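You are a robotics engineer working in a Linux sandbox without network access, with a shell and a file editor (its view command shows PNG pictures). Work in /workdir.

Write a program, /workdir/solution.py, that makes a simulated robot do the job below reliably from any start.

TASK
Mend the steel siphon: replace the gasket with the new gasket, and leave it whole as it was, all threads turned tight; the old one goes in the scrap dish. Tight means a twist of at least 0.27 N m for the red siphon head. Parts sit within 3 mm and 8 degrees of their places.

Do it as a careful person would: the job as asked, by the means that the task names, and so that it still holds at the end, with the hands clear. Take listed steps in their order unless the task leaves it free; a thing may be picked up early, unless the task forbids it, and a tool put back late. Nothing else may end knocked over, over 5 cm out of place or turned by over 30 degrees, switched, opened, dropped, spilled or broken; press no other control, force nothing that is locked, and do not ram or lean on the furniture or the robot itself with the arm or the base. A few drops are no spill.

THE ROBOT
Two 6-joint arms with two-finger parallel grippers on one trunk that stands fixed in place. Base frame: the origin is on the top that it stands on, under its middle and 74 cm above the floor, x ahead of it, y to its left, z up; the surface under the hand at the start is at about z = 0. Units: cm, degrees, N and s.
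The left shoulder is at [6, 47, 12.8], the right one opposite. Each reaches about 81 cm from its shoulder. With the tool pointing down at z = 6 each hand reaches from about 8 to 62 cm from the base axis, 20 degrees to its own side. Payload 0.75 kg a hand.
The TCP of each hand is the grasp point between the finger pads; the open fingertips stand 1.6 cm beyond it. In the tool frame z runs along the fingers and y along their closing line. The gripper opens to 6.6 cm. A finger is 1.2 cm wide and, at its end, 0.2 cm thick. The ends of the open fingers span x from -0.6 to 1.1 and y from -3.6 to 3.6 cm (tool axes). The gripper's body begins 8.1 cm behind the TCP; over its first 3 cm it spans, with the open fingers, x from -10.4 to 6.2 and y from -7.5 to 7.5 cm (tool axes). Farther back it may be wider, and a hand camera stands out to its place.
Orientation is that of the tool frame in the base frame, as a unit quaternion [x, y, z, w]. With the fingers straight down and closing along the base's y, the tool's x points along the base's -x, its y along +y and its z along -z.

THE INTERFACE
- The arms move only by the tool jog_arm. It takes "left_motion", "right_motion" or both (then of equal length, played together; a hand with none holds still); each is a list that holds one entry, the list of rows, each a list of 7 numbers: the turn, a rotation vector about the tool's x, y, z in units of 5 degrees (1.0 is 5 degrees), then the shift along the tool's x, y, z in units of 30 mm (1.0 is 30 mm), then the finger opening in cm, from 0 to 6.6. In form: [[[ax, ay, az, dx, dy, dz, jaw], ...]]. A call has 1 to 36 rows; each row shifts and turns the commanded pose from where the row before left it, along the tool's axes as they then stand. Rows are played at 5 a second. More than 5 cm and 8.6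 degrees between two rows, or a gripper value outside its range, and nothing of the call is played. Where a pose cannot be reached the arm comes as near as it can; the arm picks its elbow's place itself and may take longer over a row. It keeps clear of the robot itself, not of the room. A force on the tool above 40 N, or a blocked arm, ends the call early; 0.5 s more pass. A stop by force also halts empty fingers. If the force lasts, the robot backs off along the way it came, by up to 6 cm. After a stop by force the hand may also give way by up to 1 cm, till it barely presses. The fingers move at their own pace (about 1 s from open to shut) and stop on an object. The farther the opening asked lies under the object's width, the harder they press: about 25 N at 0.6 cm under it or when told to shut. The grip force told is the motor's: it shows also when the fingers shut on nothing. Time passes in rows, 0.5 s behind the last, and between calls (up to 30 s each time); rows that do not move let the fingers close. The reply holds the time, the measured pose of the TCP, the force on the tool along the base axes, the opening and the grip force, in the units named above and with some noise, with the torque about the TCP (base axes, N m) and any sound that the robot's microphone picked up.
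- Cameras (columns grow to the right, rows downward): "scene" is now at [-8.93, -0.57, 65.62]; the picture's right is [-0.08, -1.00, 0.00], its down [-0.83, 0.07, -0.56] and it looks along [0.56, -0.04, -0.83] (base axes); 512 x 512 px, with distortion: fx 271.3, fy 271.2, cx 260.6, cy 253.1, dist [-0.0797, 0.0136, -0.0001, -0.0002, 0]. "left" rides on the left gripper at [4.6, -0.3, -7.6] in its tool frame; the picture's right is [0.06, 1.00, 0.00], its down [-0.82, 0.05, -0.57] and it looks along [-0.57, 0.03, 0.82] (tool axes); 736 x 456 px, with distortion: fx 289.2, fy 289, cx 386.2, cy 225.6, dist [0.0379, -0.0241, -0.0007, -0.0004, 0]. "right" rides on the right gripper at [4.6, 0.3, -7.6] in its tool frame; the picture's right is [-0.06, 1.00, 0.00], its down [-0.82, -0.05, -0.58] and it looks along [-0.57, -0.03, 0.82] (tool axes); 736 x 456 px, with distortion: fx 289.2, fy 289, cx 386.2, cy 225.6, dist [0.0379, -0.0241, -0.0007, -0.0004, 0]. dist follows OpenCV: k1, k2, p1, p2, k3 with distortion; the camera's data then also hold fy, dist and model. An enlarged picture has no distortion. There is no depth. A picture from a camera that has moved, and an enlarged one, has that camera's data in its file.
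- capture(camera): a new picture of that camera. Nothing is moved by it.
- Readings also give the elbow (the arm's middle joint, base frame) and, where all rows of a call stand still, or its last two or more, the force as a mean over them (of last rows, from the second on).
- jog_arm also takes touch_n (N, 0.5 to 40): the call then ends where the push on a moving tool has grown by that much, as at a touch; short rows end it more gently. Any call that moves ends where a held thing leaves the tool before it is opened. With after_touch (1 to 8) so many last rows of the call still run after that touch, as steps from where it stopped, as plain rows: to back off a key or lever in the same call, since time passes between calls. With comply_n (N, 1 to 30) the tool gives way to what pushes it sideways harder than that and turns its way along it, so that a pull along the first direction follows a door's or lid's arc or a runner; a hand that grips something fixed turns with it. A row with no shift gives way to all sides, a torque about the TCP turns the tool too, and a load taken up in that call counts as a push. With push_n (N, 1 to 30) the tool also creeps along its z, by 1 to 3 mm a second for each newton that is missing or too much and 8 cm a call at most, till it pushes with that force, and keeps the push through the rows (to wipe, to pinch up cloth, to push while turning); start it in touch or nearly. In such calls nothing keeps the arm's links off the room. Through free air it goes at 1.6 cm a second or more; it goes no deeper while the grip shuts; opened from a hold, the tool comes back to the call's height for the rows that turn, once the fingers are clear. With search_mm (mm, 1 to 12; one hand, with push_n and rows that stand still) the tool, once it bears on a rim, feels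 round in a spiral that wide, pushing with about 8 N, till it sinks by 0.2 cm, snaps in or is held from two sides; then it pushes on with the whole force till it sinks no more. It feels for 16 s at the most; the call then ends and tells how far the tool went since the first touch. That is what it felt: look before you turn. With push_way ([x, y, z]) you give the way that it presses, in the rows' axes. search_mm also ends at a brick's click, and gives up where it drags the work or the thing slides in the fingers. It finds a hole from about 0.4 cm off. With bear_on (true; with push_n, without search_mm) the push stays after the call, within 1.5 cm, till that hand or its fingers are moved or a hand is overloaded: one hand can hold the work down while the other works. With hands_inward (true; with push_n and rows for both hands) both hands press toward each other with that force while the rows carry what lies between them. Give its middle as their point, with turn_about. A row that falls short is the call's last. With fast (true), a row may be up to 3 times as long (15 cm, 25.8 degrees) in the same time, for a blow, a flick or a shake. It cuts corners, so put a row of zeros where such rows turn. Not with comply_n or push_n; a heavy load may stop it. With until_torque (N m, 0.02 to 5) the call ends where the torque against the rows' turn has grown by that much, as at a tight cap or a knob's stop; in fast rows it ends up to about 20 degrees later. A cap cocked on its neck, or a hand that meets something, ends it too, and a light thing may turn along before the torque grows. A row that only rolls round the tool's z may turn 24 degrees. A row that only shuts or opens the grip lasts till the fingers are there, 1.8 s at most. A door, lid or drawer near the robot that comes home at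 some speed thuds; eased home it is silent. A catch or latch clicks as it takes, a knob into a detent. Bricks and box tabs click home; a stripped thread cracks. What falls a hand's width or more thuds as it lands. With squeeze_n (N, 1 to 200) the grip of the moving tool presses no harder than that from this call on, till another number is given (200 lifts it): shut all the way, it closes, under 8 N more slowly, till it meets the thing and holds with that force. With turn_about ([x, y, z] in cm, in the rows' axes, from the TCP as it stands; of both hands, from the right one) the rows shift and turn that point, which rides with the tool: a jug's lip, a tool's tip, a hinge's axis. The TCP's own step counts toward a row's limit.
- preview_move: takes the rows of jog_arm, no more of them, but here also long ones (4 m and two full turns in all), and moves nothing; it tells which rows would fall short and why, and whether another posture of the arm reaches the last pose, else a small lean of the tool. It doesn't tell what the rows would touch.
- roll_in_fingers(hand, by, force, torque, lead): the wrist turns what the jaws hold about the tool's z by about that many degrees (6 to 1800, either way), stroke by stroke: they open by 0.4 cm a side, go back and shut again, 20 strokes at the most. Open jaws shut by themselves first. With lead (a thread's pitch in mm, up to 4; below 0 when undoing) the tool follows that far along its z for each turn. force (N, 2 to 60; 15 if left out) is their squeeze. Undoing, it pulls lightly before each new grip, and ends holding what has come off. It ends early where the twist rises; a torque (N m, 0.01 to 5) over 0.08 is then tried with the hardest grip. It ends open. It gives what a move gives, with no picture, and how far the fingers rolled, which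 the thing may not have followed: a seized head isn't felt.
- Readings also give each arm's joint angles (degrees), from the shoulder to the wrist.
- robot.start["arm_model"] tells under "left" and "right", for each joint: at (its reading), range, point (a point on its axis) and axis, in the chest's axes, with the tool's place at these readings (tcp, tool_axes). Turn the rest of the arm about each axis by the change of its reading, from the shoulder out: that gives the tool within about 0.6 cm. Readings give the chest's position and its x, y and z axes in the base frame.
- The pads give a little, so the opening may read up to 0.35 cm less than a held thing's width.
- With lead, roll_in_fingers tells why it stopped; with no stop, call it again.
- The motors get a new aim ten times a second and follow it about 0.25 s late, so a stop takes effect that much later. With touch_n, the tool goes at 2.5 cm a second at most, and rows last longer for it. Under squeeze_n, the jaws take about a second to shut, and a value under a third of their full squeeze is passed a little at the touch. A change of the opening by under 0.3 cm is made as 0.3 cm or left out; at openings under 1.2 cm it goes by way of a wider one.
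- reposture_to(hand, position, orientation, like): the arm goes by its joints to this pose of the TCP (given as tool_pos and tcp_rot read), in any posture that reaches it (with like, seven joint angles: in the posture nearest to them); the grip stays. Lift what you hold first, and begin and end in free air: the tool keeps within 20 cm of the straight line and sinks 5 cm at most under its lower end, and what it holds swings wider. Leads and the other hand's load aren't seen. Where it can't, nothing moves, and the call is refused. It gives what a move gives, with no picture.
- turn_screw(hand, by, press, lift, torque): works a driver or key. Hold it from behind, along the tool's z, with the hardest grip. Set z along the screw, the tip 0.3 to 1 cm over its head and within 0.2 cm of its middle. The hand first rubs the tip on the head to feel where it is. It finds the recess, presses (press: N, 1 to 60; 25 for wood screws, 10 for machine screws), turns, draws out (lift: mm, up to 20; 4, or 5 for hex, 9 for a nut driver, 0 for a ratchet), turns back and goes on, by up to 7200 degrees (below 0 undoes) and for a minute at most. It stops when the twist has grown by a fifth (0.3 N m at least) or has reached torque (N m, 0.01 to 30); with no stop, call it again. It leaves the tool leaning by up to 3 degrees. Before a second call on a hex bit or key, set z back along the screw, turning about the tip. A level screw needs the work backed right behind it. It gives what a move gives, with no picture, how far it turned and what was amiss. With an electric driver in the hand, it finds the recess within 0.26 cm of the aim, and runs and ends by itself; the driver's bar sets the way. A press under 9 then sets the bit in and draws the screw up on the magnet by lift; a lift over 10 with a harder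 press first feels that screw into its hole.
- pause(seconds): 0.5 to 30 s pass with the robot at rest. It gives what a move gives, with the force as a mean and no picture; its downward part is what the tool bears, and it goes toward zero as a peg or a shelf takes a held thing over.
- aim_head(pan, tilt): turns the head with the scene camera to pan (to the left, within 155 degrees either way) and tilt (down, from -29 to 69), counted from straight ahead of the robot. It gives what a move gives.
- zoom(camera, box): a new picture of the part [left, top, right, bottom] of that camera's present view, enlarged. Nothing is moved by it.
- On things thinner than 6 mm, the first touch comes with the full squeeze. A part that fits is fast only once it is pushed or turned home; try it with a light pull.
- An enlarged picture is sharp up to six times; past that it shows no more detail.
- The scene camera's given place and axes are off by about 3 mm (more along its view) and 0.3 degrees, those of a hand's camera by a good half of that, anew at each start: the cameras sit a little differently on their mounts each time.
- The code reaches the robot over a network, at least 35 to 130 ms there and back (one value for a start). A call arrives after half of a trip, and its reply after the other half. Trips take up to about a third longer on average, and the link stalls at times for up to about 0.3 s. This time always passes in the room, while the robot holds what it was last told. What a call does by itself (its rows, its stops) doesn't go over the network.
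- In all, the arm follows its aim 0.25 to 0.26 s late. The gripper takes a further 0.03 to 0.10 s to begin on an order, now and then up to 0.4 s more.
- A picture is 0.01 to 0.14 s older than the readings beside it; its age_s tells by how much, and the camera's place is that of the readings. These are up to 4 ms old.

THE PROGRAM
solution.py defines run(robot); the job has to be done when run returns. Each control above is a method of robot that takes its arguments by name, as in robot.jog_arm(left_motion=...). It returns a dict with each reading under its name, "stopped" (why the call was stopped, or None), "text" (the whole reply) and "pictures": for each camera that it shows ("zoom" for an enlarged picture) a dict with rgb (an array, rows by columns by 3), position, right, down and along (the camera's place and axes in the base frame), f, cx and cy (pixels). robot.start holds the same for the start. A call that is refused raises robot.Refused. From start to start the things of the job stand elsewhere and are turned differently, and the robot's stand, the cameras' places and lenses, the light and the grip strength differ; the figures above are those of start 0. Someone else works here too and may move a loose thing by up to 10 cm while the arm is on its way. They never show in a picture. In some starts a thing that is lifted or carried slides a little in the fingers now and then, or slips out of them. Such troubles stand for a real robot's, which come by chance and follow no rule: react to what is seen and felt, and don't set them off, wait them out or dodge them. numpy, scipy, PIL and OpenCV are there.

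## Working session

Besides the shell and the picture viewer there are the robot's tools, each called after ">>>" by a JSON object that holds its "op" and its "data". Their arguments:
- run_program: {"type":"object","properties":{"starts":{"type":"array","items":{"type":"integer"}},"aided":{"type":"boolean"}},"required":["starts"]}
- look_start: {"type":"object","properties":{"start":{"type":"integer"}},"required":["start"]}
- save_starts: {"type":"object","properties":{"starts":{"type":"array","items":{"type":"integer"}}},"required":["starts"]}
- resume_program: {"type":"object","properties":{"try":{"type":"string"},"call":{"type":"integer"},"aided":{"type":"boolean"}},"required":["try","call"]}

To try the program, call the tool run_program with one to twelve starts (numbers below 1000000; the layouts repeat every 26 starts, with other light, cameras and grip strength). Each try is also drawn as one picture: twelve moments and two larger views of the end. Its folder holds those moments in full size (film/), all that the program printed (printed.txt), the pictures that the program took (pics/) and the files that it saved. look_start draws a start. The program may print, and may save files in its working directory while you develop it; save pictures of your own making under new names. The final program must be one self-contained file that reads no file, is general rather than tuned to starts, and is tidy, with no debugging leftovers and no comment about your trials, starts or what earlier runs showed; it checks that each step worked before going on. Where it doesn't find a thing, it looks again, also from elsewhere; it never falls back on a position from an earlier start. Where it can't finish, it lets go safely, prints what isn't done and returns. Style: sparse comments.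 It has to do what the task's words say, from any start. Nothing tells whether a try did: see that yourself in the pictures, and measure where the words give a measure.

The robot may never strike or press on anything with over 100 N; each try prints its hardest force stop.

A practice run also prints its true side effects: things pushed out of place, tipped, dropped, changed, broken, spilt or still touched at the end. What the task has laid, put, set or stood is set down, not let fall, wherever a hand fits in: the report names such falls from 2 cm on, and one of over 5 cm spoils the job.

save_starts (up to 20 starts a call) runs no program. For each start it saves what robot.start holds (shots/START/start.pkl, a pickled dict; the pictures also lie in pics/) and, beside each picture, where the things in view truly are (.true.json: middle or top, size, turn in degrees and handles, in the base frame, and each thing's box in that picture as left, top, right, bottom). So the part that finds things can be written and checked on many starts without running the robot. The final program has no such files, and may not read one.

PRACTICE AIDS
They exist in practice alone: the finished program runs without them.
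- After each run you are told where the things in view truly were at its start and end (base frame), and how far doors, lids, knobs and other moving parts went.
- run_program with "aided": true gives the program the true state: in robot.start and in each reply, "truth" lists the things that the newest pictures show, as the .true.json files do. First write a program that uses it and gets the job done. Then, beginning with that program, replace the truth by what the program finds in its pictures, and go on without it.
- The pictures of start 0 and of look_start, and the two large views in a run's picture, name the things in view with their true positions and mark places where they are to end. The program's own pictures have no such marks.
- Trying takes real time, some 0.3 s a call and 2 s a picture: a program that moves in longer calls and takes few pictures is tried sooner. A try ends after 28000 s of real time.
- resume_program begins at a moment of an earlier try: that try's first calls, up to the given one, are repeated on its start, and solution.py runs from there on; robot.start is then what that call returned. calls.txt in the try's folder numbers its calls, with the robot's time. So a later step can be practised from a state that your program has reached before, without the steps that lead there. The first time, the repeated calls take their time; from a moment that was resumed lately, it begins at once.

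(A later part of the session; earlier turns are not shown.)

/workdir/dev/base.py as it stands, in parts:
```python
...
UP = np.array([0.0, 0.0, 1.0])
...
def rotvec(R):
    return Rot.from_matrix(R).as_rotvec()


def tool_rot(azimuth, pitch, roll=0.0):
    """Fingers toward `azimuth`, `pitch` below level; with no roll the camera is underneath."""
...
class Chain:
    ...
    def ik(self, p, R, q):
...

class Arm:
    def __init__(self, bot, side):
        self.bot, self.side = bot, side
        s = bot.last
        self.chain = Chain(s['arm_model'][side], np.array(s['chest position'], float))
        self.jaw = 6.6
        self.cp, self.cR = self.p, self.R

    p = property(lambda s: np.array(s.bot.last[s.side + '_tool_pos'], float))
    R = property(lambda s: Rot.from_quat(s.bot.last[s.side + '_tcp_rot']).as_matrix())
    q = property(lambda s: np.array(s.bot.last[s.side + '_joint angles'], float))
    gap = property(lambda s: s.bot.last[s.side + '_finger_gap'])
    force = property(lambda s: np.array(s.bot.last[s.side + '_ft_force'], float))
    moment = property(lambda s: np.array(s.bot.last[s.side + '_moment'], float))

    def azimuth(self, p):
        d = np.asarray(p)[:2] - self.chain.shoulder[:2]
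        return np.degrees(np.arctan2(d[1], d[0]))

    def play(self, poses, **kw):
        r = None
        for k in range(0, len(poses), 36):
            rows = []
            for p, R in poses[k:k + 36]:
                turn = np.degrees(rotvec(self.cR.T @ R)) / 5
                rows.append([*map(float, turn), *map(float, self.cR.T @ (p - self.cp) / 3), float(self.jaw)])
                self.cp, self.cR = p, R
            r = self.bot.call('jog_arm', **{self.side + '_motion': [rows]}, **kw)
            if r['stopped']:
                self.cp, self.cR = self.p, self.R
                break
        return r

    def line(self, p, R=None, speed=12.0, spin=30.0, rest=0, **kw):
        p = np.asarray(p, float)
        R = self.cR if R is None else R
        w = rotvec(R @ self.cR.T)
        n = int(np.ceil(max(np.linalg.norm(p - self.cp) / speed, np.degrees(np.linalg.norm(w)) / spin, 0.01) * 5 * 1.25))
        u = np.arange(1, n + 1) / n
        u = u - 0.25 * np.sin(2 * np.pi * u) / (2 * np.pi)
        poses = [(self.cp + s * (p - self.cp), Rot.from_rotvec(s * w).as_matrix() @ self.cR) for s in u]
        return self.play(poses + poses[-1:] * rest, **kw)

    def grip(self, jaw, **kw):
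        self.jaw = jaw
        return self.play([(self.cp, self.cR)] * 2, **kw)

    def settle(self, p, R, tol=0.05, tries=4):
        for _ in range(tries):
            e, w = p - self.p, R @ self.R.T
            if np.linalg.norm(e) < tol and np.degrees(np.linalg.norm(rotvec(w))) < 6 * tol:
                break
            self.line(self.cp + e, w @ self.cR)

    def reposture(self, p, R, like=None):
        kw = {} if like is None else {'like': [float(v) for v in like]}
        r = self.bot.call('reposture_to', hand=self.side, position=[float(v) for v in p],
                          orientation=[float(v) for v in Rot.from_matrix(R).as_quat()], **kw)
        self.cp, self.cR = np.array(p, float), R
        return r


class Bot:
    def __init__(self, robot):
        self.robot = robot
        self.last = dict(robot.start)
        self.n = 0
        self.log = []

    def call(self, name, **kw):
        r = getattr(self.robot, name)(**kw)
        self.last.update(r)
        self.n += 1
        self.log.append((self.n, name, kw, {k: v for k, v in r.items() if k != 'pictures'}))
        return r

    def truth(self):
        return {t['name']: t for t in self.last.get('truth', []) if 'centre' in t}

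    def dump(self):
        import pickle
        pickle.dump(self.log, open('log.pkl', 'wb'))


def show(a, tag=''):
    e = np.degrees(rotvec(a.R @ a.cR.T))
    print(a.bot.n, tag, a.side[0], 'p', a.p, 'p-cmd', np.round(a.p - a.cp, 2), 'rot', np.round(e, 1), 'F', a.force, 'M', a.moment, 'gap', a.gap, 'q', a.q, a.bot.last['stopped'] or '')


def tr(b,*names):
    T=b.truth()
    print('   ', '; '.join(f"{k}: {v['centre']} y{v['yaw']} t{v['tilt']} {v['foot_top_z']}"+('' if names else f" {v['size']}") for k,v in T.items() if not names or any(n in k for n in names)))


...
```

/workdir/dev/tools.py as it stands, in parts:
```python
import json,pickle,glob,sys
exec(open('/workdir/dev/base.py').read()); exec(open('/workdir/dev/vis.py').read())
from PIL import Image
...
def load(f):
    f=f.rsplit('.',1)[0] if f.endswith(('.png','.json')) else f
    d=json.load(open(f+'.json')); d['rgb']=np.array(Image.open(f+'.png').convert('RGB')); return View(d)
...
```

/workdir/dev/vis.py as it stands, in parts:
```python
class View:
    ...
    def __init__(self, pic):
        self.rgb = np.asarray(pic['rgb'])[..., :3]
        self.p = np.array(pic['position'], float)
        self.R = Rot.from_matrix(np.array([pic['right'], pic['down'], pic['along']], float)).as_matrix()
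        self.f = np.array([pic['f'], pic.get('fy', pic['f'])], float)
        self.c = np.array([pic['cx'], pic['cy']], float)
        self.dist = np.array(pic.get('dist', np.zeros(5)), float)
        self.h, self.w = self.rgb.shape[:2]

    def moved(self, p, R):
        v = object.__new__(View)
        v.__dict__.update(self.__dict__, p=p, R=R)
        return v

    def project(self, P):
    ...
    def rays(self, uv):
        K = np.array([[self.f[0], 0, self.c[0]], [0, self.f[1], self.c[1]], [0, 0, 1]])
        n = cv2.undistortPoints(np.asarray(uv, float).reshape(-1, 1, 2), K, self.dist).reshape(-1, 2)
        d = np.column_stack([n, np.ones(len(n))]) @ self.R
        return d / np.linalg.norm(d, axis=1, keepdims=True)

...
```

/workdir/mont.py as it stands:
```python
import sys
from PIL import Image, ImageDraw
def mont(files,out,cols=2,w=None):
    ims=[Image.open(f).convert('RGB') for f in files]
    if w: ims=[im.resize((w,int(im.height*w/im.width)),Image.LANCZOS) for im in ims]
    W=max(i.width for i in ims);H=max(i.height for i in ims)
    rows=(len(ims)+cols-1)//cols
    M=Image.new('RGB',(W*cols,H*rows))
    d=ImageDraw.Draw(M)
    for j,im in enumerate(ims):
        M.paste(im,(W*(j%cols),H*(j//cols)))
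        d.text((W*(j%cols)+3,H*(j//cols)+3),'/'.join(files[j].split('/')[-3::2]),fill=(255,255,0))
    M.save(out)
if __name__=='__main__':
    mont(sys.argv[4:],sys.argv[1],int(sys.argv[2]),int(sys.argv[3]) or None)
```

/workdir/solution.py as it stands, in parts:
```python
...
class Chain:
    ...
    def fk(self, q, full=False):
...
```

```bash
cd /workdir; d=$(ls -d runs/* | tail -1); cut -c1-190 $d/printed.txt | sed 's/red siphon //;s/steel siphon //' | grep -v "^[0-9]* \(down\|grip\)" | head -75
```

```text
1 rep r p [20.82 -8.26 24.61] p-cmd [ 0.16 -0.16 -0.39] rot [-0.7  0.1 -0.4] F [ 2.4 -1.   2.9] M [-0.13  0.08  0.04] gap 6.61 q [ 69.2 -17.1   0.  117.9  -0.8  30.    0.7] 
3  l p [25.75  4.91 28.21] p-cmd [-0.05 -0.09 -0.79] rot [1.4 0.6 0.4] F [-2.   3.3 -1.9] M [0.14 0.02 0.14] gap 6.61 q [ 64.3  29.8   0.   36.1   1.5 116.8 -29.7] 
6 turn l p [25.73  4.87 18.46] p-cmd [-0.07 -0.13 -1.54] rot [1.1 0.6 0.2] F [  5.5 -11.5   6.7] M [0.12 0.27 0.01] gap 5.13 q [ 64.3  23.3   0.   65.9   1.4  93.1 -30.4] 
    head: [25.6, 4.5, 21.1] y-90.0 t0 [17.3, 24.9]; bottle: [25.6, 5.0, 9.3] y-90.0 t0 [0.0, 18.5]
7 turn l p [25.99  4.75 18.17] p-cmd [ 0.19 -0.25 -1.83] rot [-0.7 -1.2 -1.3] F [ 4.8 -9.9 13.5] M [ 0.46 -0.34 -0.54] gap 4.93 q [ 64.4  22.    0.   68.5   0.6  89.6 -12. ] 
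    head: [25.7, 4.6, 21.1] y-87.0 t0 [17.3, 24.9]; bottle: [25.7, 5.0, 9.3] y-87.0 t0 [0.0, 18.5]
8 turn l p [26.47  5.61 18.19] p-cmd [ 0.67  0.61 -1.81] rot [-0.3 -1.1 -1. ] F [ 2.9  5.7 17.4] M [ 0.34  0.12 -1.05] gap 4.97 q [63.5 21.   0.  70.   0.5 89.4 57.4] 
    head: [26.3, 5.3, 21.1] y-17.0 t0 [17.3, 24.9]; bottle: [25.8, 5.4, 9.3] y-18.0 t0 [0.0, 18.5]
9 turn l p [25.39  4.73 18.16] p-cmd [-0.41 -0.27 -1.84] rot [-1.6 -1.1 -2.8] F [-1.9  4.9 14. ] M [-0.16 -0.34 -1.06] gap 4.91 q [ 64.9  20.8   0.   70.3   1.1  88.1 146.9] 
    head: [25.5, 4.3, 21.1] y52.0 t0 [17.3, 24.9]; bottle: [25.2, 3.9, 9.3] y48.0 t0 [0.0, 18.5]
12 up l p [25.57  5.23 24.54] p-cmd [-0.23  0.23 -3.96] rot [ 1.2  0.6 -0.4] F [-4.9 10.9 -6. ] M [-0.12 -0.01 -0.08] gap 6.61 q [ 64.3  24.2   0.   52.7   1.4 105.4 149.2] 
    head: [24.7, 5.7, 21.1] y-21.0 t0 [17.3, 24.9]; bottle: [24.2, 5.9, 9.3] y-21.0 t0 [0.0, 18.5]
19 turn l p [25.16  4.51 24.95] p-cmd [-0.52 -0.38 -0.05] rot [-0.7  0.  -0.5] F [-6.1  7.8 -5.6] M [-0.11  0.04  0.06] gap 0.0 q [ 65.   24.    0.   52.3   1.7 104.2 -30.1] 
    TEXT ['stops so far: 1, the hardest at 45 N']
    head: [24.7, 6.8, 21.4] y-21.0 t3 [17.3, 25.4]; bottle: [24.3, 6.4, 9.5] y-21.0 t3 [-0.1, 19.1]
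20 turn l p [25.46  4.32 23.87] p-cmd [-0.22 -0.57 -1.13] rot [-0.6 -0.1 -0.9] F [ 3.3 -8.9  3.8] M [ 0.03  0.06 -0.09] gap 0.0 q [ 64.8  24.2   0.   54.1   1.6 102.3 -10.7] 
    TEXT ['stops so far: 1, the hardest at 45 N']
    head: [24.5, 6.8, 21.4] y-21.0 t3 [17.3, 25.5]; bottle: [24.2, 6.4, 9.5] y-21.0 t3 [-0.1, 19.1]
21 turn l p [26.46  4.94 22.46] p-cmd [ 0.78  0.05 -2.54] rot [-0.2 -0.7  0.1] F [ 5.4 -4.2  5.6] M [ 0.02  0.1  -0.26] gap 0.0 q [63.7 23.2  0.  58.3  0.9 99.1 58.9] 
    TEXT ['stops so far: 1, the hardest at 45 N']
    head: [23.6, 6.7, 21.4] y-3.0 t4 [17.2, 25.7]; bottle: [23.8, 7.2, 9.6] y-3.0 t4 [-0.2, 19.4]
22 turn l p [26.51  4.89 21.01] p-cmd [ 0.83  0.   -3.99] rot [-0.3 -0.5  0.2] F [ 7.6 -8.8  5.4] M [ 0.06  0.21 -0.17] gap 0.0 q [ 63.6  23.    0.   61.5   1.   96.1 148.9] 
    TEXT ['stops so far: 1, the hardest at 45 N']
    head: [23.1, 7.2, 21.5] y-3.0 t5 [17.1, 25.9]; bottle: [23.6, 7.3, 9.7] y-3.0 t5 [-0.1, 19.4]
25 up l p [25.74  5.03 29.58] p-cmd [ 0.06  0.14 -3.92] rot [-0.2 -0.1  0.1] F [-4.8 12.1 -8.1] M [-0.05 -0.08 -0.06] gap 6.59 q [ 64.2  29.5   0.   33.6   1.5 117.7 149.9] 
    head: [24.9, 7.4, 21.1] y-5.0 t0 [17.3, 24.9]; bottle: [24.5, 7.5, 9.3] y-5.0 t0 [0.0, 18.5]
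32 turn l p [25.    4.33 19.26] p-cmd [-0.8  -0.67 -1.04] rot [ 0.6  0.9 -0.8] F [  1.4 -11.4   6.3] M [ 0.33 -0.04  0.11] gap 0.0 q [ 65.2  23.6   0.   64.    1.8  94.6 -30.6] 
    TEXT ['stops so far: 1, the hardest at 45 N']
    head: [25.5, 8.4, 21.3] y-5.0 t3 [17.3, 25.4]; bottle: [24.7, 7.9, 9.5] y-5.0 t3 [-0.1, 19.1]
33 turn l p [25.53  4.55 18.83] p-cmd [-0.27 -0.45 -1.47] rot [ 0.8  0.3 -0.8] F [  5.5 -13.6   6.5] M [ 0.32  0.19 -0.09] gap 0.0 q [ 64.8  23.5   0.   64.9   1.3  93.7 -11. ] 
    TEXT ['stops so far: 1, the hardest at 45 N']
    head: [24.8, 8.6, 21.4] y-5.0 t3 [17.4, 25.4]; bottle: [24.4, 8.0, 9.5] y-5.0 t3 [-0.1, 19.1]
34 turn l p [26.52  5.13 18.16] p-cmd [ 0.72  0.13 -2.14] rot [1.1 0.1 0.1] F [ 7.6 -9.5  7. ] M [ 0.24  0.22 -0.15] gap 0.0 q [63.4 23.3  0.  66.4  1.  92.4 58.6] 
    TEXT ['stops so far: 1, the hardest at 45 N']
    head: [22.4, 8.1, 21.6] y-4.0 t7 [17.0, 26.3]; bottle: [23.4, 7.8, 9.8] y-4.0 t7 [-0.1, 19.8]
35 turn l p [26.13  5.11 18.28] p-cmd [ 0.33  0.11 -2.02] rot [0.2 0.1 0.1] F [0.5 2.4 4.1] M [-0.14  0.11 -0.2 ] gap 0.0 q [ 63.7  22.4   0.   67.6   1.4  91.4 148.8] 
    TEXT ['stops so far: 1, the hardest at 45 N']
    head: [21.0, 3.7, 21.7] y61.0 t21 [15.7, 27.8]; bottle: [20.7, 7.5, 10.5] y61.0 t21 [-0.8, 21.8]
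38 up l p [25.77  5.09 26.02] p-cmd [-0.03  0.09 -2.78] rot [ 1.2  0.5 -0. ] F [-5.4 12.9 -7.3] M [-0.08  0.   -0.08] gap 6.55 q [ 64.2  26.    0.   46.9   1.3 109.4 149.5] 
    head: [20.2, 11.4, 21.1] y73.0 t0 [17.3, 24.9]; bottle: [20.1, 10.9, 9.3] y73.0 t0 [0.0, 18.5]
45 turn l p [25.77  4.81 18.84] p-cmd [-0.03 -0.19 -1.61] rot [1.7 1.  0. ] F [ 4.4 -9.5  3.9] M [ 0.11 -0.05  0.07] gap 0.0 q [ 64.3  24.    0.   64.2   1.5  94.9 -30.6] 
    TEXT ['stops so far: 1, the hardest at 45 N']
    head: [20.2, 11.4, 21.1] y73.0 t0 [17.3, 24.9]; bottle: [20.1, 10.9, 9.3] y73.0 t0 [0.0, 18.5]
46 turn l p [25.76  4.83 17.85] p-cmd [-0.04 -0.17 -2.6 ] rot [ 1.6  0.9 -0.5] F [  4.5 -10.4   4.3] M [ 0.07  0.06 -0.06] gap 0.0 q [ 64.3  23.9   0.   66.1   1.5  93.  -11.3] 
    TEXT ['stops so far: 1, the hardest at 45 N']
    head: [20.2, 11.4, 21.1] y73.0 t0 [17.3, 24.9]; bottle: [20.1, 10.9, 9.3] y73.0 t0 [0.0, 18.5]
47 turn l p [25.67  5.03 14.55] p-cmd [-0.13  0.03 -5.9 ] rot [ 1.7  0.7 -0.3] F [  4.5 -10.6   2.2] M [ 0.08  0.03 -0.07] gap 0.0 q [64.3 23.8  0.  72.7  1.4 86.4 58.8] 
    TEXT ['stops so far: 1, the hardest at 45 N']
    head: [20.2, 11.4, 21.1] y73.0 t0 [17.3, 24.9]; bottle: [20.1, 10.9, 9.3] y73.0 t0 [0.0, 18.5]
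48 turn l p [25.76  5.15 12.71] p-cmd [-0.04  0.15 -7.74] rot [ 0.8  0.4 -0.1] F [ 2.3 -3.8  2.5] M [ 0.15 -0.03 -0.08] gap 0.0 q [ 64.1  23.5   0.   76.6   1.4  81.8 148.8] 
    TEXT ['stops so far: 1, the hardest at 45 N']
    head: [20.3, 11.3, 21.1] y72.0 t0 [17.3, 24.9]; bottle: [20.1, 10.8, 9.3] y72.0 t0 [0.0, 18.5]
51 up l p [25.88  5.31 20.27] p-cmd [ 0.08  0.31 -8.68] rot [2.  1.  0.4] F [-1.4  4.  -4.7] M [-0.05 -0.11  0.03] gap 6.61 q [ 63.9  23.4   0.   62.4   1.3  97.5 149.5] 
    head: [19.7, 10.8, 21.1] y63.0 t0 [17.3, 24.9]; bottle: [19.5, 10.3, 9.3] y63.0 t0 [0.0, 18.5]
58 turn l p [25.8   4.85 19.05] p-cmd [ 0.   -0.15 -1.55] rot [1.8 1.  0. ] F [  5.9 -10.7   3.3] M [0.07 0.07 0.01] gap 0.0 q [ 64.2  24.2   0.   63.5   1.5  95.6 -30.7] 
    TEXT ['stops so far: 1, the hardest at 45 N']
    head: [19.7, 10.8, 21.1] y63.0 t0 [17.3, 24.9]; bottle: [19.5, 10.3, 9.3] y63.0 t0 [0.0, 18.5]
59 turn l p [25.84  4.88 18.04] p-cmd [ 0.04 -0.12 -2.56] rot [ 1.7  0.9 -0.4] F [ 4.7 -9.8  2.6] M [ 0.11 -0.01 -0.1 ] gap 0.0 q [ 64.2  23.9   0.   65.8   1.3  93.4 -11.1] 
    TEXT ['stops so far: 1, the hardest at 45 N']
    head: [19.7, 10.8, 21.1] y63.0 t0 [17.3, 24.9]; bottle: [19.5, 10.3, 9.3] y63.0 t0 [0.0, 18.5]
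60 turn l p [25.68  4.99 14.71] p-cmd [-0.12 -0.01 -5.89] rot [ 1.5  0.9 -0.3] F [ 5.7 -9.8  1.2] M [ 0.11  0.   -0.09] gap 0.0 q [64.2 23.8  0.  72.4  1.5 86.7 58.9] 
    TEXT ['stops so far: 1, the hardest at 45 N']
    head: [19.7, 10.8, 21.1] y63.0 t0 [17.3, 24.9]; bottle: [19.5, 10.3, 9.3] y63.0 t0 [0.0, 18.5]
61 turn l p [25.65  5.11 12.51] p-cmd [-0.15  0.11 -8.09] rot [ 0.8  0.5 -0.1] F [ 2.6 -3.8  2.2] M [ 0.06 -0.05 -0.1 ] gap 0.0 q [ 64.2  23.6   0.   76.8   1.5  81.6 148.8] 
    TEXT ['stops so far: 1, the hardest at 45 N']
    head: [19.7, 10.4, 21.1] y59.0 t0 [17.3, 24.9]; bottle: [19.4, 10.0, 9.3] y59.0 t0 [0.0, 18.5]
64 up l p [25.73  5.26 20.5 ] p-cmd [-0.07  0.26 -8.6 ] rot [1.6 0.7 0.4] F [-3.5  6.6 -4.2] M [-0.06 -0.09  0.02] gap 6.61 q [ 64.1  23.1   0.   62.4   1.4  97.3 149.7] 
    head: [19.5, 10.2, 21.1] y56.0 t0 [17.3, 24.9]; bottle: [19.3, 9.8, 9.3] y56.0 t0 [0.0, 18.5]
```

```bash
cd /workdir
python3 - <<'E'
exec(open('/workdir/dev/tools.py').read())
for r in ['007_start0','007_start7']:
    o,m,c=pickle.load(open(f'runs/{r}/jt.pkl','rb'))
    n=len(o)//4
    for k in range(4):
        d=o[k*n:(k+1)*n]
        e=np.array([x[1]-x[2] for x in d])[:,[0,1,3,4,5,6]]
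        print(r,k,'plus',np.round(e[30:37].mean(0),2),'minus',np.round(e[14:25].mean(0),2),'sd',np.round(e[14:25].std(0),2))
o,m,c=pickle.load(open(f'runs/007_start0/jt.pkl','rb'))
for x in o[n+12:n+24]: print(np.round(x[1]-x[2],2)[[0,1,3,4,5,6]], np.round(Chain(m['left'],np.array(c)).fk(x[1])[0]-x[3],2))
E
```

```text
007_start0 0 plus [ 0.24 -0.27 -0.23  0.16  0.03  0.1 ] minus [-0.18 -1.29 -1.07 -0.26  0.1  -0.09] sd [0.07 0.12 0.13 0.1  0.13 0.07]
007_start0 1 plus [ 0.12 -0.02 -0.11  0.23 -0.09  0.03] minus [-0.22 -0.81 -0.96 -0.21  0.01 -0.15] sd [0.09 0.11 0.09 0.14 0.13 0.11]
007_start0 2 plus [ 0.49 -0.16 -0.15  0.76 -0.3  -0.53] minus [-0.29 -0.88 -1.03  0.54 -0.24 -0.52] sd [0.12 0.1  0.07 0.82 0.15 0.74]
007_start0 3 plus [  0.16   0.01  -0.35  12.61   0.05 -12.78] minus [ -0.58  -1.12  -1.06  16.49  -0.02 -16.81] sd [0.12 0.04 0.13 4.5  0.35 4.43]
007_start7 0 plus [ 0.23 -0.18 -0.27  0.19 -0.04  0.19] minus [-0.16 -1.38 -0.91 -0.18 -0.07 -0.15] sd [0.08 0.15 0.1  0.1  0.12 0.12]
007_start7 1 plus [  7.9  -10.57  46.87   0.57 -28.8    5.81] minus [  7.21 -11.47  46.49  -0.2  -28.23   5.59] sd [0.21 0.79 0.56 0.3  0.31 0.19]
007_start7 2 plus [ 0.07 -0.24 -0.13 -0.6  -0.28  0.7 ] minus [-0.24 -0.96 -0.95  0.2  -0.2  -0.32] sd [0.12 0.08 0.08 0.94 0.2  0.8 ]
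007_start7 3 plus [ 0.26 -0.32 -0.19 -6.25  0.07  6.63] minus [-0.26 -1.29 -1.01  6.64 -0.11 -6.51] sd [0.09 0.05 0.13 8.07 0.15 8.22]
[-0.22 -0.87 -1.09 -0.25  0.08 -0.29] [ 0.4  -0.61  0.8 ]
[-0.27 -0.92 -0.94 -0.1   0.03 -0.34] [ 0.37 -0.55  0.77]
[-0.22 -0.97 -0.89 -0.15 -0.12  0.01] [ 0.35 -0.58  0.76]
[-0.37 -1.02 -0.84 -0.1  -0.07 -0.24] [ 0.39 -0.52  0.77]
[-0.12 -0.67 -0.99 -0.35  0.08  0.01] [ 0.37 -0.53  0.72]
[-0.17 -0.72 -1.04 -0.4   0.03 -0.14] [ 0.38 -0.54  0.74]
[-0.32 -0.67 -1.09 -0.05  0.28 -0.29] [ 0.36 -0.56  0.77]
[-0.17 -0.82 -1.14 -0.3   0.23 -0.14] [ 0.38 -0.56  0.84]
[-0.12 -0.87 -0.89 -0.45 -0.12 -0.09] [ 0.38 -0.52  0.77]
[-0.37 -0.72 -0.94 -0.1  -0.07 -0.34] [ 0.38 -0.5   0.72]
[-0.22 -0.87 -0.89 -0.25 -0.02 -0.29] [ 0.38 -0.46  0.78]
[-0.27 -0.72 -0.94  0.    0.03 -0.14] [ 0.31 -0.53  0.75]
```

```bash
cd /workdir; python3 - <<'E'
s=open('dev/base.py').read()
a=s.index('class Arm:'); b=s.index('class Bot:')
new='''class Arm:
    """Moves one arm in the poses that its motors read, making up for sag and joint friction."""

    def __init__(self, bot, side):
        self.bot, self.side = bot, side
        s = bot.last
        self.chain = Chain(s['arm_model'][side], np.array(s['chest position'], float))
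        self.jaw = 6.6
        self.cp, self.cR = self.p, self.R
        self.aim = self.q
        self.lean = np.zeros(7)
        self.trim = np.zeros(7)

    p = property(lambda s: np.array(s.bot.last[s.side + '_tool_pos'], float))
    R = property(lambda s: Rot.from_quat(s.bot.last[s.side + '_tcp_rot']).as_matrix())
    joints = property(lambda s: np.array(s.bot.last[s.side + '_joint angles'], float))
    q = property(lambda s: s.chain.ik(s.p, s.R, s.joints)[0])
    gap = property(lambda s: s.bot.last[s.side + '_finger_gap'])
    force = property(lambda s: np.array(s.bot.last[s.side + '_ft_force'], float))
    moment = property(lambda s: np.array(s.bot.last[s.side + '_moment'], float))

    def azimuth(self, p):
        d = np.asarray(p)[:2] - self.chain.shoulder[:2]
        return np.degrees(np.arctan2(d[1], d[0]))

    def lead(self, q, way):
        """How far the command has to lie beyond q for joints that move `way`."""
        p, _, pts, axs = self.chain.fk(q, True)
        mass = 0.75 * pts[4] + 0.25 * p
        sag = np.zeros(7)
        sag[[1, 3]] = 0.0205 * np.cross(mass - pts[1:3], UP)[:, :2].dot(axs[1, :2])
        sag[5] = 0.011 * np.cross(p - pts[4], UP) @ axs[4]
        rub = np.array([0.2, 0.15 + 0.5 * abs(sag[1]), 0, 0.4, 0.2, 0.07, 0.12])
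        return sag + rub * way + self.trim

    def play(self, poses, **kw):
        r = None
        for k in range(0, len(poses), 36):
            rows = []
            for p, R in poses[k:k + 36]:
                turn = np.degrees(rotvec(self.cR.T @ R)) / 5
                rows.append([*map(float, turn), *map(float, self.cR.T @ (p - self.cp) / 3), float(self.jaw)])
                self.cp, self.cR = p, R
            r = self.bot.call('jog_arm', **{self.side + '_motion': [rows]}, **kw)
            if r['stopped']:
                self.cp, self.cR = self.p, self.R
                break
        return r

    def follow(self, path, start=None, **kw):
        last = self.aim if start is None else start
        poses = []
        for q in path:
            self.lean = np.clip(self.lean + (q - last) / 0.06, -1, 1)
            poses.append(self.chain.fk(q + self.lead(q, self.lean)))
            last = q
        self.aim = last
        return self.play(poses, **kw)

    def line(self, p, R=None, speed=12.0, spin=30.0, rest=0, **kw):
        p0, R0 = self.chain.fk(self.aim)
        p = np.asarray(p, float)
        w = rotvec((R0 if R is None else R) @ R0.T)
        n = int(np.ceil(max(np.linalg.norm(p - p0) / speed, np.degrees(np.linalg.norm(w)) / spin, 0.01) * 5 * 1.25))
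        u = np.arange(1, n + 1) / n
        q, path = self.aim, []
        for s in u - 0.25 * np.sin(2 * np.pi * u) / (2 * np.pi):
            q = self.chain.ik(p0 + s * (p - p0), Rot.from_rotvec(s * w).as_matrix() @ R0, q)[0]
            path.append(q)
        return self.follow(path + path[-1:] * rest, **kw)

    def grip(self, jaw, **kw):
        self.jaw = jaw
        return self.play([(self.cp, self.cR)] * 2, **kw)

    def settle(self, tol=0.05, tries=4):
        p, R = self.chain.fk(self.aim)
        for _ in range(tries):
            if np.linalg.norm(p - self.p) < tol and np.degrees(np.linalg.norm(rotvec(R @ self.R.T))) < 8 * tol:
                break
            e = self.aim - self.q
            self.trim = np.clip(self.trim + 0.7 * e * (np.abs(self.lean) > 0.9) * (e * self.lean > 0), -1, 1)
            self.follow([self.aim], start=self.q)
            print('   settle', np.round(e,2), np.round(self.p-p,2), np.round(self.lean,1), np.round(self.trim,2))

    def reposture(self, p, R, like=None):
        kw = {} if like is None else {'like': [float(v) for v in like]}
        r = self.bot.call('reposture_to', hand=self.side, position=[float(v) for v in p],
                          orientation=[float(v) for v in Rot.from_matrix(R).as_quat()], **kw)
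        self.cp, self.cR = np.array(p, float), R
        self.aim = self.q
        self.lean[:] = 0
        return r


'''
s=s[:a]+new+s[b:]
a=s.index('def show'); b=s.index('def tr(')
s=s[:a]+'''def show(a, tag=''):
    p,R=a.chain.fk(a.aim)
    e = np.degrees(rotvec(a.R @ R.T))
    print(a.bot.n, tag, a.side[0], 'p', a.p, 'err', np.round(a.p - p, 2), np.round(e, 1), 'F', a.force, 'M', a.moment, 'gap', a.gap, a.bot.last['stopped'] or '')
np.set_printoptions(suppress=True,linewidth=200)


'''+s[b:]
open('dev/base.py','w').write(s)
E
cat > dev/e2.py <<'E'

def run(robot):
    b=Bot(robot); L=Arm(b,'left'); Rr=Arm(b,'right')
    rng=np.random.default_rng(0)
    for A,p,R in [(L,[35,14,26],tool_rot(0,90)),(Rr,[25,-5,25],tool_rot(66,38))]:
        p=np.array(p,float)
        A.reposture(p,R)
        for k in range(10):
            d=rng.normal(size=3)*[1,0.3,0.15][k%3]
            p=p+d
            A.line(p,R,speed=4); show(A,str(np.round(d,2)))
            A.settle()
E
cat dev/base.py dev/e2.py > solution.py
```

```text
(no output)
```

>>> {"op": "run_program", "data": {"starts": [0]}}

```text
start 0: the program ran to its end; ended at 70 s after 83 calls; force stops 0; side effects: none; picture: runs/010_start0/film.png
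truly, at the start (base frame, cm): new gasket middle [18.1, 18.8, 0.8], turned 129.0 degrees; red siphon head middle [25.6, 4.5, 21.1], turned -90.0 degrees; scrap dish top [19.2, -22.6, 0.4], turned -63.0 degrees; steel siphon bottle middle [25.6, 5.0, 9.3], turned -90.0 degrees; tube stand middle [30.6, 25.0, 3.8], turned -90.0 degrees; leaflet middle [52.9, 38.8, 13.3], turned -93.0 degrees; scrap dish middle [19.2, -22.6, 1.3], turned -63.0 degrees
truly, at the end (base frame, cm): new gasket middle [18.1, 18.8, 0.8], turned 129.0 degrees; red siphon head middle [25.6, 4.5, 21.1], turned -90.0 degrees; scrap dish top [19.2, -22.6, 0.4], turned -63.0 degrees; steel siphon bottle middle [25.6, 5.0, 9.3], turned -90.0 degrees; tube stand middle [30.6, 25.0, 3.8], turned -90.0 degrees; scrap dish middle [19.2, -22.6, 1.3], turned -63.0 degrees; leaflet middle [52.9, 38.8, 13.3], turned -93.0 degrees
47 -0.06 -0.49] [-0.01  0.01 -0.02] [ 1. -1.  0.  1.  1. -1. -1.] [ 0.19 -0.03  0.    0.   -0.14  0.01  0.32]
68 [1.8  1.32 0.36] r p [27.45 -4.63 27.25] err [-0.26  0.03 -0.06] [0.1 0.2 0. ] F [-4.9 -4.6 -3. ] M [ 0.11 -0.04 -0.05] gap 6.61 
   settle [-0.35  0.17  0.   -0.3   0.28  0.17 -0.57] [-0.05  0.08  0.03] [-1.  1.  0. -1.  1.  1. -1.] [-0.06  0.09  0.   -0.21  0.06  0.13 -0.08]
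   settle [-0.07 -0.08  0.    0.14 -0.12 -0.05 -0.07] [-0.04  0.08  0.03] [-1.  -0.3  0.   1.  -1.   0.1 -1. ] [-0.11  0.09  0.   -0.21  0.06  0.13 -0.13]
   settle [ 0.01 -0.11  0.    0.2  -0.38 -0.16  0.61] [ 0.06  0.01 -0.04] [-0.9 -1.   0.   1.  -1.  -1.   1. ] [-0.11  0.09  0.   -0.07 -0.21  0.13 -0.13]
   settle [ 0.02 -0.09  0.    0.06  0.2  -0.01  0.39] [-0.05  0.01 -0.04] [-0.6 -1.   0.   1.   1.  -1.   1. ] [-0.11  0.03  0.   -0.03 -0.21  0.13  0.15]
73 [-0.36 -0.    0.2 ] r p [27.64 -4.79 27.46] err [ 0.29 -0.13 -0.05] [-0.1 -0.3 -0.2] F [4.2 5.5 1.9] M [ 0.11 -0.04  0.04] gap 6.61 
   settle [ 0.33 -0.02  0.   -0.1   0.24  0.18  0.13] [-0.05 -0.07  0.01] [ 1.  -1.   0.  -0.6  1.   1.   1. ] [ 0.12  0.01  0.   -0.03 -0.21  0.25  0.24]
   settle [ 0.02  0.02  0.    0.21 -0.02 -0.64 -0.4 ] [ 0.   -0.01  0.09] [ 1.  -0.7  0.   1.   0.6 -1.  -1. ] [ 0.13  0.01  0.   -0.03 -0.21  0.25  0.24]
   settle [ 0.1   0.03  0.    0.15 -0.39 -0.21 -0.04] [ 0.02 -0.04  0.01] [ 1.  -0.2  0.   1.  -1.  -1.  -1. ] [ 0.21  0.01  0.    0.08 -0.21  0.11  0.21]
77 [-0.19  0.06  0.06] r p [27.2  -4.7  27.45] err [ 0.05 -0.1  -0.12] [-0.5  0.1  0.1] F [ 2.9  0.8 -1.8] M [ 0.   -0.04  0.03] gap 6.61 
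   settle [ 0.14 -0.07  0.    0.11 -0.03 -0.55  0.3 ] [-0.05  0.01  0.01] [ 1. -1.  0.  1. -1. -1.  1.] [ 0.3  -0.04  0.    0.08 -0.23  0.11  0.42]
   settle [-0.19  0.01  0.    0.06  0.62 -0.12 -0.54] [-0.13  0.02 -0.02] [-1.  -0.9  0.   1.   1.  -1.  -1. ] [ 0.3  -0.04  0.    0.11 -0.23  0.02  0.42]
   settle [-0.19  0.05  0.   -0.06  0.16 -0.05 -0.25] [-0.15  0.01 -0.05] [-1.   0.   0.  -0.1  1.  -1.  -1. ] [ 0.17 -0.04  0.    0.11 -0.12 -0.01  0.25]
   settle [-0.23  0.09  0.   -0.18  0.29  0.06 -0.47] [-0.19  0.06 -0.  ] [-1.   1.   0.  -1.   1.   0.1 -1. ] [ 0.01 -0.04  0.    0.11  0.09 -0.01 -0.09]
82 [ 0.7  -1.18 -0.66] r p [27.64 -5.69 26.9 ] err [-0.2   0.09 -0.01] [-0.3  0.4  0.2] F [1.6 6.8 2.3] M [-0.14  0.08 -0.01] gap 6.61 
   settle [-0.22 -0.14  0.    0.38 -0.04 -0.74 -0.19] [-0.01 -0.02  0.01] [-1.  -1.   0.   1.   0.3 -1.  -1. ] [-0.15 -0.13  0.    0.38  0.09 -0.53 -0.22]
```

```bash
cd /workdir; d=$(ls -d runs/* | tail -1); cut -c1-150 $d/printed.txt | head -24
```

```text
2 [ 0.13 -0.13  0.64] l p [35.09 13.85 26.49] err [-0.03 -0.02 -0.15] [ 0.3  0.2 -0. ] F [-7.8  8.2 -6. ] M [-0.07 -0.09  0.  ] gap 6.61 
   settle [-0.07 -0.26  0.    0.1   0.06 -0.25 -0.06] [-0.03 -0.04 -0.06] [-1.  -1.   0.   0.7  0.6 -1.  -0.5] [-0.05  0.    0.    0.    0.    0.    0
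   settle [-0.06 -0.14  0.    0.09 -0.01 -0.12 -0.07] [-0.03 -0.03 -0.06] [-1.  -1.   0.   1.   0.4 -1.  -1. ] [-0.1  -0.1   0.    0.    0.   -0.09  0
   settle [-0.05 -0.12  0.    0.07 -0.01 -0.11 -0.06] [ 0.05  0.02 -0.01] [-1.  -1.   0.   1.   0.2 -1.  -1. ] [-0.13 -0.18  0.    0.05  0.   -0.16 -0
   settle [ 0.02  0.02  0.   -0.04  0.09  0.1   0.04] [0.05 0.02 0.  ] [-0.6 -0.7  0.   0.3  1.   0.6 -0.3] [-0.13 -0.18  0.    0.05  0.   -0.16 -0.04
7 [ 0.03 -0.16  0.11] l p [35.2  13.73 26.77] err [0.04 0.02 0.02] [-0.2  0.   0. ] F [-6.7  9.1 -6.8] M [-0.12  0.   -0.14] gap 6.61 
   settle [ 0.13  0.1   0.   -0.11 -0.16  0.18  0.09] [ 0.02 -0.01  0.03] [ 1.  1.  0. -1. -1.  1.  1.] [-0.04 -0.11  0.   -0.03  0.   -0.04  0.02]
9 [ 0.2   0.14 -0.11] l p [35.35 13.73 26.61] err [-0.   -0.12 -0.03] [-0.  -0.2 -0.1] F [-1.7  0.7  1.4] M [-0.1  -0.01  0.05] gap 6.61 
   settle [-0.18 -0.07  0.    0.03  0.18  0.18 -0.02] [ 0.07 -0.01 -0.23] [-1.  -0.1  0.   1.   1.   1.  -1. ] [-0.17 -0.11  0.   -0.01  0.   -0.04  0
   settle [ 0.07 -0.27  0.   -0.05 -0.02 -0.    0.06] [-0.01  0.08 -0.13] [ 0.1 -1.   0.   0.1  0.7  1.   0. ] [-0.17 -0.11  0.   -0.01  0.   -0.04  0
   settle [ 0.1  -0.09  0.   -0.12 -0.11 -0.18  0.08] [0.08 0.09 0.14] [ 1. -1.  0. -1. -1. -1.  1.] [-0.17 -0.17  0.   -0.01  0.   -0.04  0.01]
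   settle [ 0.11  0.02  0.    0.24  0.09 -0.18  0.02] [ 0.16  0.   -0.1 ] [ 1.  -0.6  0.   1.   0.5 -1.   1. ] [-0.09 -0.17  0.   -0.01  0.   -0.17  0
14 [-1.27 -0.62  0.04] l p [34.19 13.23 26.79] err [0.1  0.   0.11] [-0.3 -0.3  0. ] F [ 8.5 -9.3  5.6] M [ 0.02  0.02 -0.08] gap 6.61 
   settle [ 0.08  0.2   0.   -0.09  0.05  0.38  0.09] [ 0.   -0.03  0.12] [ 1.   1.   0.  -0.5  1.   1.   1. ] [-0.03 -0.17  0.   -0.01  0.   -0.17  0
   settle [ 0.04  0.16  0.   -0.02 -0.14  0.2  -0.11] [0.05 0.01 0.12] [ 1.   1.   0.  -0.8 -1.   1.  -0.8] [-0.   -0.06  0.   -0.01  0.   -0.03  0.09
   settle [ 0.01  0.21  0.   -0.09  0.12  0.28 -0.08] [ 0.03  0.01 -0.11] [ 1.  1.  0. -1.  1.  1. -1.] [ 0.    0.09  0.   -0.01  0.    0.17  0.09]
   settle [ 0.02 -0.17  0.    0.04  0.06 -0.11 -0.08] [-0.1  -0.04 -0.09] [ 1.  -1.   0.  -0.4  1.  -0.8 -1. ] [ 0.01  0.09  0.   -0.01  0.04  0.17  0
19 [-0.7  -0.07 -0.37] l p [33.41 13.24 26.21] err [ 0.02  0.08 -0.1 ] [0.1 0.5 0. ] F [ 8.7 -9.1  5.2] M [ 0.1   0.04 -0.03] gap 6.61 
   settle [ 0.21 -0.15  0.    0.02 -0.29 -0.25  0.15] [-0.09  0.07 -0.1 ] [ 1. -1.  0.  1. -1. -1.  1.] [ 0.16 -0.01  0.    0.01  0.04 -0.01  0.13]
   settle [-0.01 -0.09  0.   -0.06 -0.05 -0.33 -0.02] [-0.07 -0.08 -0.04] [ 0.8 -1.   0.  -0.1 -1.  -1.   0.6] [ 0.16 -0.08  0.    0.01  0.01 -0.24  0
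   settle [-0.14 -0.03  0.   -0.04  0.    0.07 -0.03] [-0.03 -0.12  0.07] [-1.  -1.   0.  -0.7 -1.   0.2  0.2] [ 0.16 -0.1   0.    0.01  0.01 -0.24  0
   settle [-0.19  0.11  0.   -0.03  0.13  0.32 -0.16] [-0.05 -0.11  0.1 ] [-1.   0.8  0.  -1.   1.   1.  -1. ] [ 0.03 -0.1   0.    0.01  0.01 -0.24  0
24 [-0.11 -0.08 -0.05] l p [33.4  12.99 26.09] err [ 0.12 -0.09 -0.17] [-0.1 -0.   0. ] F [ 5.3 -5.9  4.8] M [ 0.08  0.   -0.06] gap 6.61 
   settle [ 0.08 -0.18  0.   -0.07 -0.07  0.34  0.07] [-0.04 -0.05 -0.08] [ 1.  -1.   0.  -0.2 -0.2  1.   1. ] [ 0.09 -0.1   0.    0.01  0.01 -0.24  0
```

```bash
cd /workdir; cat >> dev/vis.py <<'E'

    def channel(self, name):
        """A picture in which the named material is bright; its rough contrast is 1."""
        if not hasattr(self, 'cache'):
            self.cache = {}
        if name not in self.cache:
            im = cv2.GaussianBlur(self.rgb.astype(np.float32), (0, 0), 0.8)
            level = max(float(np.percentile(im.max(2)[::4, ::4], 85)), 40.0)
            self.cache[name] = im @ np.array(TINTS[name], np.float32) / level
        return self.cache[name]

    def sample(self, name, uv):
        uv = np.asarray(uv, np.float32)
        flat = uv.reshape(-1, uv.shape[-2], 2) if uv.ndim > 2 else uv[None]
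        out = cv2.remap(self.channel(name), flat[..., 0], flat[..., 1], cv2.INTER_LINEAR, borderMode=cv2.BORDER_REPLICATE)
        return out.reshape(uv.shape[:-1])

    def inside(self, uv, margin=0):
        return np.all((uv >= margin) & (uv <= np.array([self.w, self.h]) - 1 - margin), axis=-1)


TINTS = {'red': (1.5, -1.5, 0), 'blue': (-1.5, 0, 1.5), 'black': (-0.5, -0.5, -0.5), 'light': (0.33, 0.34, 0.33),
         'wood': (2.5, 0, -2.5), 'white': (-1.0, 0, 3.0), 'brass': (0.5, 2.0, -2.5)}


class Lathe:
    """A turned shape: (radius, height, material of the piece that starts there), bottom to top."""

    def __init__(self, *profile):
        self.rz = np.array([p[:2] for p in profile], float)
        self.stuff = [p[2] for p in profile[:-1]]

    def points(self, s):
        i = s[:, 0].astype(int)
        r, z = (self.rz[i] + s[:, 1:2] * (self.rz[i + 1] - self.rz[i])).T
        return np.column_stack([r * np.cos(s[:, 2]), r * np.sin(s[:, 2]), z])

    def candidates(self, eye, step):
        """Places (piece, fraction, angle) on rims and flanks, each with a neighbour along its line."""
        out, nxt = [], []
        rho, toward = max(np.hypot(*eye[:2]), 1e-6), np.arctan2(eye[1], eye[0])
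        for i, ((r0, z0), (r1, z1)) in enumerate(zip(self.rz, self.rz[1:])):
            if r0 > 0:
                a = np.linspace(0, 2 * np.pi, int(np.clip(2 * np.pi * r0 / step, 16, 90)), endpoint=False)
                out.append(np.column_stack([0 * a + i, 0 * a, a]))
                nxt.append(out[-1] + [0, 0, 0.01])
            if abs(z1 - z0) > 1e-6:
                c = (r0 - (r1 - r0) / (z1 - z0) * (z0 - eye[2])) / rho
                if abs(c) < 1:
                    n = int(np.clip(np.hypot(r1 - r0, z1 - z0) / step, 1, 40))
                    t = (np.arange(n) + 0.5) / n
                    for side in (-1, 1):
                        out.append(np.column_stack([0 * t + i, t, 0 * t + toward + side * np.arccos(c)]))
                        nxt.append(out[-1] + [0, 0.01, 0])
        return np.vstack(out), np.vstack(nxt)

    def cast(self, o, d):
        """Distance to the first hit of each ray, and the piece that it hits."""
        best, piece = np.full(len(d), np.inf), np.zeros(len(d), int)
        with np.errstate(all='ignore'):
            for i, ((r0, z0), (r1, z1)) in enumerate(zip(self.rz, self.rz[1:])):
                if abs(z1 - z0) < 1e-6:
                    t = (z0 - o[2]) / d[:, 2]
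                    r = np.hypot(o[0] + t * d[:, 0], o[1] + t * d[:, 1])
                    hits = [np.where((r - r0) * (r - r1) <= 0, t, np.inf)]
                else:
                    k = (r1 - r0) / (z1 - z0)
                    ro = r0 + k * (o[2] - z0)
                    a = d[:, 0] ** 2 + d[:, 1] ** 2 - (k * d[:, 2]) ** 2
                    b = d[:, :2] @ o[:2] - k * ro * d[:, 2]
                    root = np.sqrt(b * b - a * (o[:2] @ o[:2] - ro * ro))
                    hits = []
                    for t in ((-b - root) / a, (-b + root) / a):
                        z = o[2] + t * d[:, 2]
                        hits.append(np.where((z - z0) * (z - z1) <= 0, t, np.inf))
                for t in hits:
                    nearer = (t > 0) & (t < best)
                    best[nearer], piece[nearer] = t[nearer], i
        return best, piece


def stuff_at(view, bodies, uv):
    d = view.rays(uv)
    best, stuff = np.full(len(d), np.inf), np.full(len(d), '', object)
    for shape, p, R in bodies:
        t, piece = shape.cast((view.p - p) @ R, d @ R)
        nearer = t < best
        best[nearer] = t[nearer]
        stuff[nearer] = np.array(shape.stuff, object)[piece[nearer]]
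    return stuff, best


RANK = ['red', 'blue', 'black', 'brass', 'wood', 'white']


def outline(view, bodies):
    """The visible borders between materials: body, place on it, normal in the picture, material behind it."""
    found = []
    for k, (shape, p, R) in enumerate(bodies):
        eye = (view.p - p) @ R
        mid = np.array([0, 0, shape.rz[:, 1].mean()])
        s, s2 = shape.candidates(eye, 7 * np.linalg.norm(eye - mid) / view.f[0])
        P = shape.points(s) @ R.T + p
        uv = view.project(P)
        keep = view.inside(uv, 3) & ((P - view.p) @ view.R[2] > 1)
        if not keep.any():
            continue
        s, P, uv = s[keep], P[keep], uv[keep]
        n = (view.project(shape.points(s2[keep]) @ R.T + p) - uv)[:, ::-1] * [1, -1]
        n /= np.linalg.norm(n, axis=1, keepdims=True) + 1e-12
        (a, ta), (b, tb) = stuff_at(view, bodies, uv - 0.25 * n), stuff_at(view, bodies, uv + 0.25 * n)
        far = np.linalg.norm(P - view.p, axis=1)
        for i in np.nonzero((a != b) & (np.minimum(ta, tb) > far - 0.6))[0]:
            for name in RANK:
                if name in (a[i], b[i]):
                    found.append((k, s[i], uv[i], n[i] if a[i] == name else -n[i], name))
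                    break
    return found


def find_edges(view, bodies, reach):
    """For each border, where the picture shows it within `reach` pixels."""
    found = outline(view, bodies)
    if not found:
        return None
    k, s, uv, n, name = (np.array(c) for c in zip(*found))
    t = np.arange(-reach - 2, reach + 2.01, 0.5)
    lines = uv[:, None] + t[None, :, None] * n[:, None]
    along = n[:, None, ::-1] * [1, -1]
    level = np.zeros(lines.shape[:2])
    for m in set(name):
        sel = name == m
        level[sel] = sum(view.sample(m, lines[sel] + j * along[sel]) for j in (-1.5, 0, 1.5)) / 3
    drop = level[:, :-4] - level[:, 4:]
    t = t[2:-2]
    peak = (drop[:, 1:-1] >= drop[:, :-2]) & (drop[:, 1:-1] >= drop[:, 2:])
    j = 1 + np.argmax(np.where(peak, np.minimum(drop[:, 1:-1], 0.3), 0) * np.exp(-0.5 * (t[1:-1] / reach) ** 2), axis=1)
    i = np.arange(len(j))
    lo, top, hi = drop[i, j - 1], drop[i, j], drop[i, j + 1]
    at = uv + n * (t[j] + 0.25 * np.clip((lo - hi) / np.minimum(lo - 2 * top + hi, -1e-6), -1, 1))[:, None]
    behind = view.sample('light', at + 2.5 * n)
    hidden = (behind < 0.25) & (name != 'black')
    good = (top > 0.06) & peak[i, j - 1] & view.inside(at, 2) & ~hidden
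    return dict(body=k[good], s=s[good], at=at[good], n=n[good], name=name[good], wanted=int((~hidden).sum()))


def edge_error(view, bodies, e):
    P = np.zeros((len(e['s']), 3))
    for k, (shape, p, R) in enumerate(bodies):
        sel = e['body'] == k
        P[sel] = shape.points(e['s'][sel]) @ R.T + p
    return ((view.project(P) - e['at']) * e['n']).sum(1)


def fit(model, spread, reaches, x=None):
    """Fits x so that the outlines of model(x) = [(view, bodies), ...] lie on the pictures' edges.

    `spread` is how far each number is expected to lie from zero. Gives x and the share of outline that agrees.
    """
    spread = np.asarray(spread, float)
    x = np.zeros(len(spread)) if x is None else np.array(x, float)
    for reach in reaches:
        edges = [find_edges(v, bodies, reach) for v, bodies in model(x)]
        if not any(e and len(e['s']) for e in edges):
            return x, 0.0

        def error(x):
            return np.concatenate([edge_error(v, bodies, e) for (v, bodies), e in zip(model(x), edges) if e])

        scale = max(0.5, reach / 6)
        for _ in range(5):
            r = error(x)
            J = np.column_stack([(error(x + d) - r) / 1e-3 for d in 1e-3 * np.diag(spread)])
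            w = 0.3 / (scale ** 2 + r ** 2)
            x = x - spread * np.linalg.solve(J.T @ (w[:, None] * J) + np.eye(len(x)), J.T @ (w * r) + x / spread)
    return x, float((np.abs(error(x)) < 1.2).sum() / max(1, sum(e['wanted'] for e in edges if e)))


def turned(w):
    return Rot.from_rotvec(np.radians(w)).as_matrix()


def shifted(view, x):
    """The view from a camera that is shifted by x[:3] and turned by x[3:] about the base's axes."""
    return view.moved(view.p + x[:3], view.R @ turned(x[3:6]).T)
E
python3 - <<'E'
s=open('/workdir/dev/vis.py').read()
s=s.replace("        self.h, self.w = self.rgb.shape[:2]\n","        self.h, self.w = self.rgb.shape[:2]\n        self.cache = {}\n").replace("""        if not hasattr(self, 'cache'):
            self.cache = {}
""","")
open('/workdir/dev/vis.py','w').write(s)
E
cat >> dev/tools.py <<'E'
def draw(v,bodies,s=2,reach=None,box=None):
    o=outline(v,bodies)
    im=cv2.resize(v.rgb,None,fx=s,fy=s,interpolation=cv2.INTER_CUBIC)
    for f in o:
        u=(f[2]+0.5)*s-0.5; cv2.circle(im,(int(round(u[0])),int(round(u[1]))),1,(0,255,0),-1)
    if reach:
        e=find_edges(v,bodies,reach)
        for u in (e['at']+0.5)*s-0.5: cv2.circle(im,(int(round(u[0])),int(round(u[1]))),1,(255,0,255),-1)
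    if box: im=im[int(box[1]*s):int(box[3]*s),int(box[0]*s):int(box[2]*s)]
    return im
def grid(ims,out,cols=2):
    W=max(i.shape[1] for i in ims);H=max(i.shape[0] for i in ims)
    M=np.zeros((H*((len(ims)+cols-1)//cols),W*cols,3),np.uint8)
    for j,i in enumerate(ims): M[H*(j//cols):H*(j//cols)+i.shape[0],W*(j%cols):W*(j%cols)+i.shape[1]]=i
    Image.fromarray(M).save(out)
I3=np.eye(3)
E
cat > dev/e4.py <<'E'

def run(robot):
    b=Bot(robot); L=Arm(b,'left'); Rr=Arm(b,'right')
    B=np.array([25.6,5.0,0])
    az=Rr.azimuth(B); d=np.array([np.cos(np.radians(az)),np.sin(np.radians(az)),0])
    L.reposture([20,45,30],tool_rot(0,90))
    Rr.reposture(B-d*20+[0,0,12],tool_rot(az,35))
    b.call('capture',camera='right')
    b.call('zoom',camera='right',box=[270,20,500,400])
    b.call('zoom',camera='right',box=[310,230,470,380])
    Rr.reposture(B-d*13+[0,0,26],tool_rot(az,35))
    b.call('capture',camera='right')
    b.call('zoom',camera='right',box=[290,80,480,330])
    Rr.reposture([30,-40,30],tool_rot(0,90))
    b.call('zoom',camera='scene',box=[180,210,280,310])
    L.reposture([14,20,8],tool_rot(0,90))
    b.call('capture',camera='left')
    L.reposture([16,27,8],tool_rot(-70,45))
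    b.call('capture',camera='left')
E
cat dev/base.py dev/e4.py > solution.py
```

```text
(no output)
```

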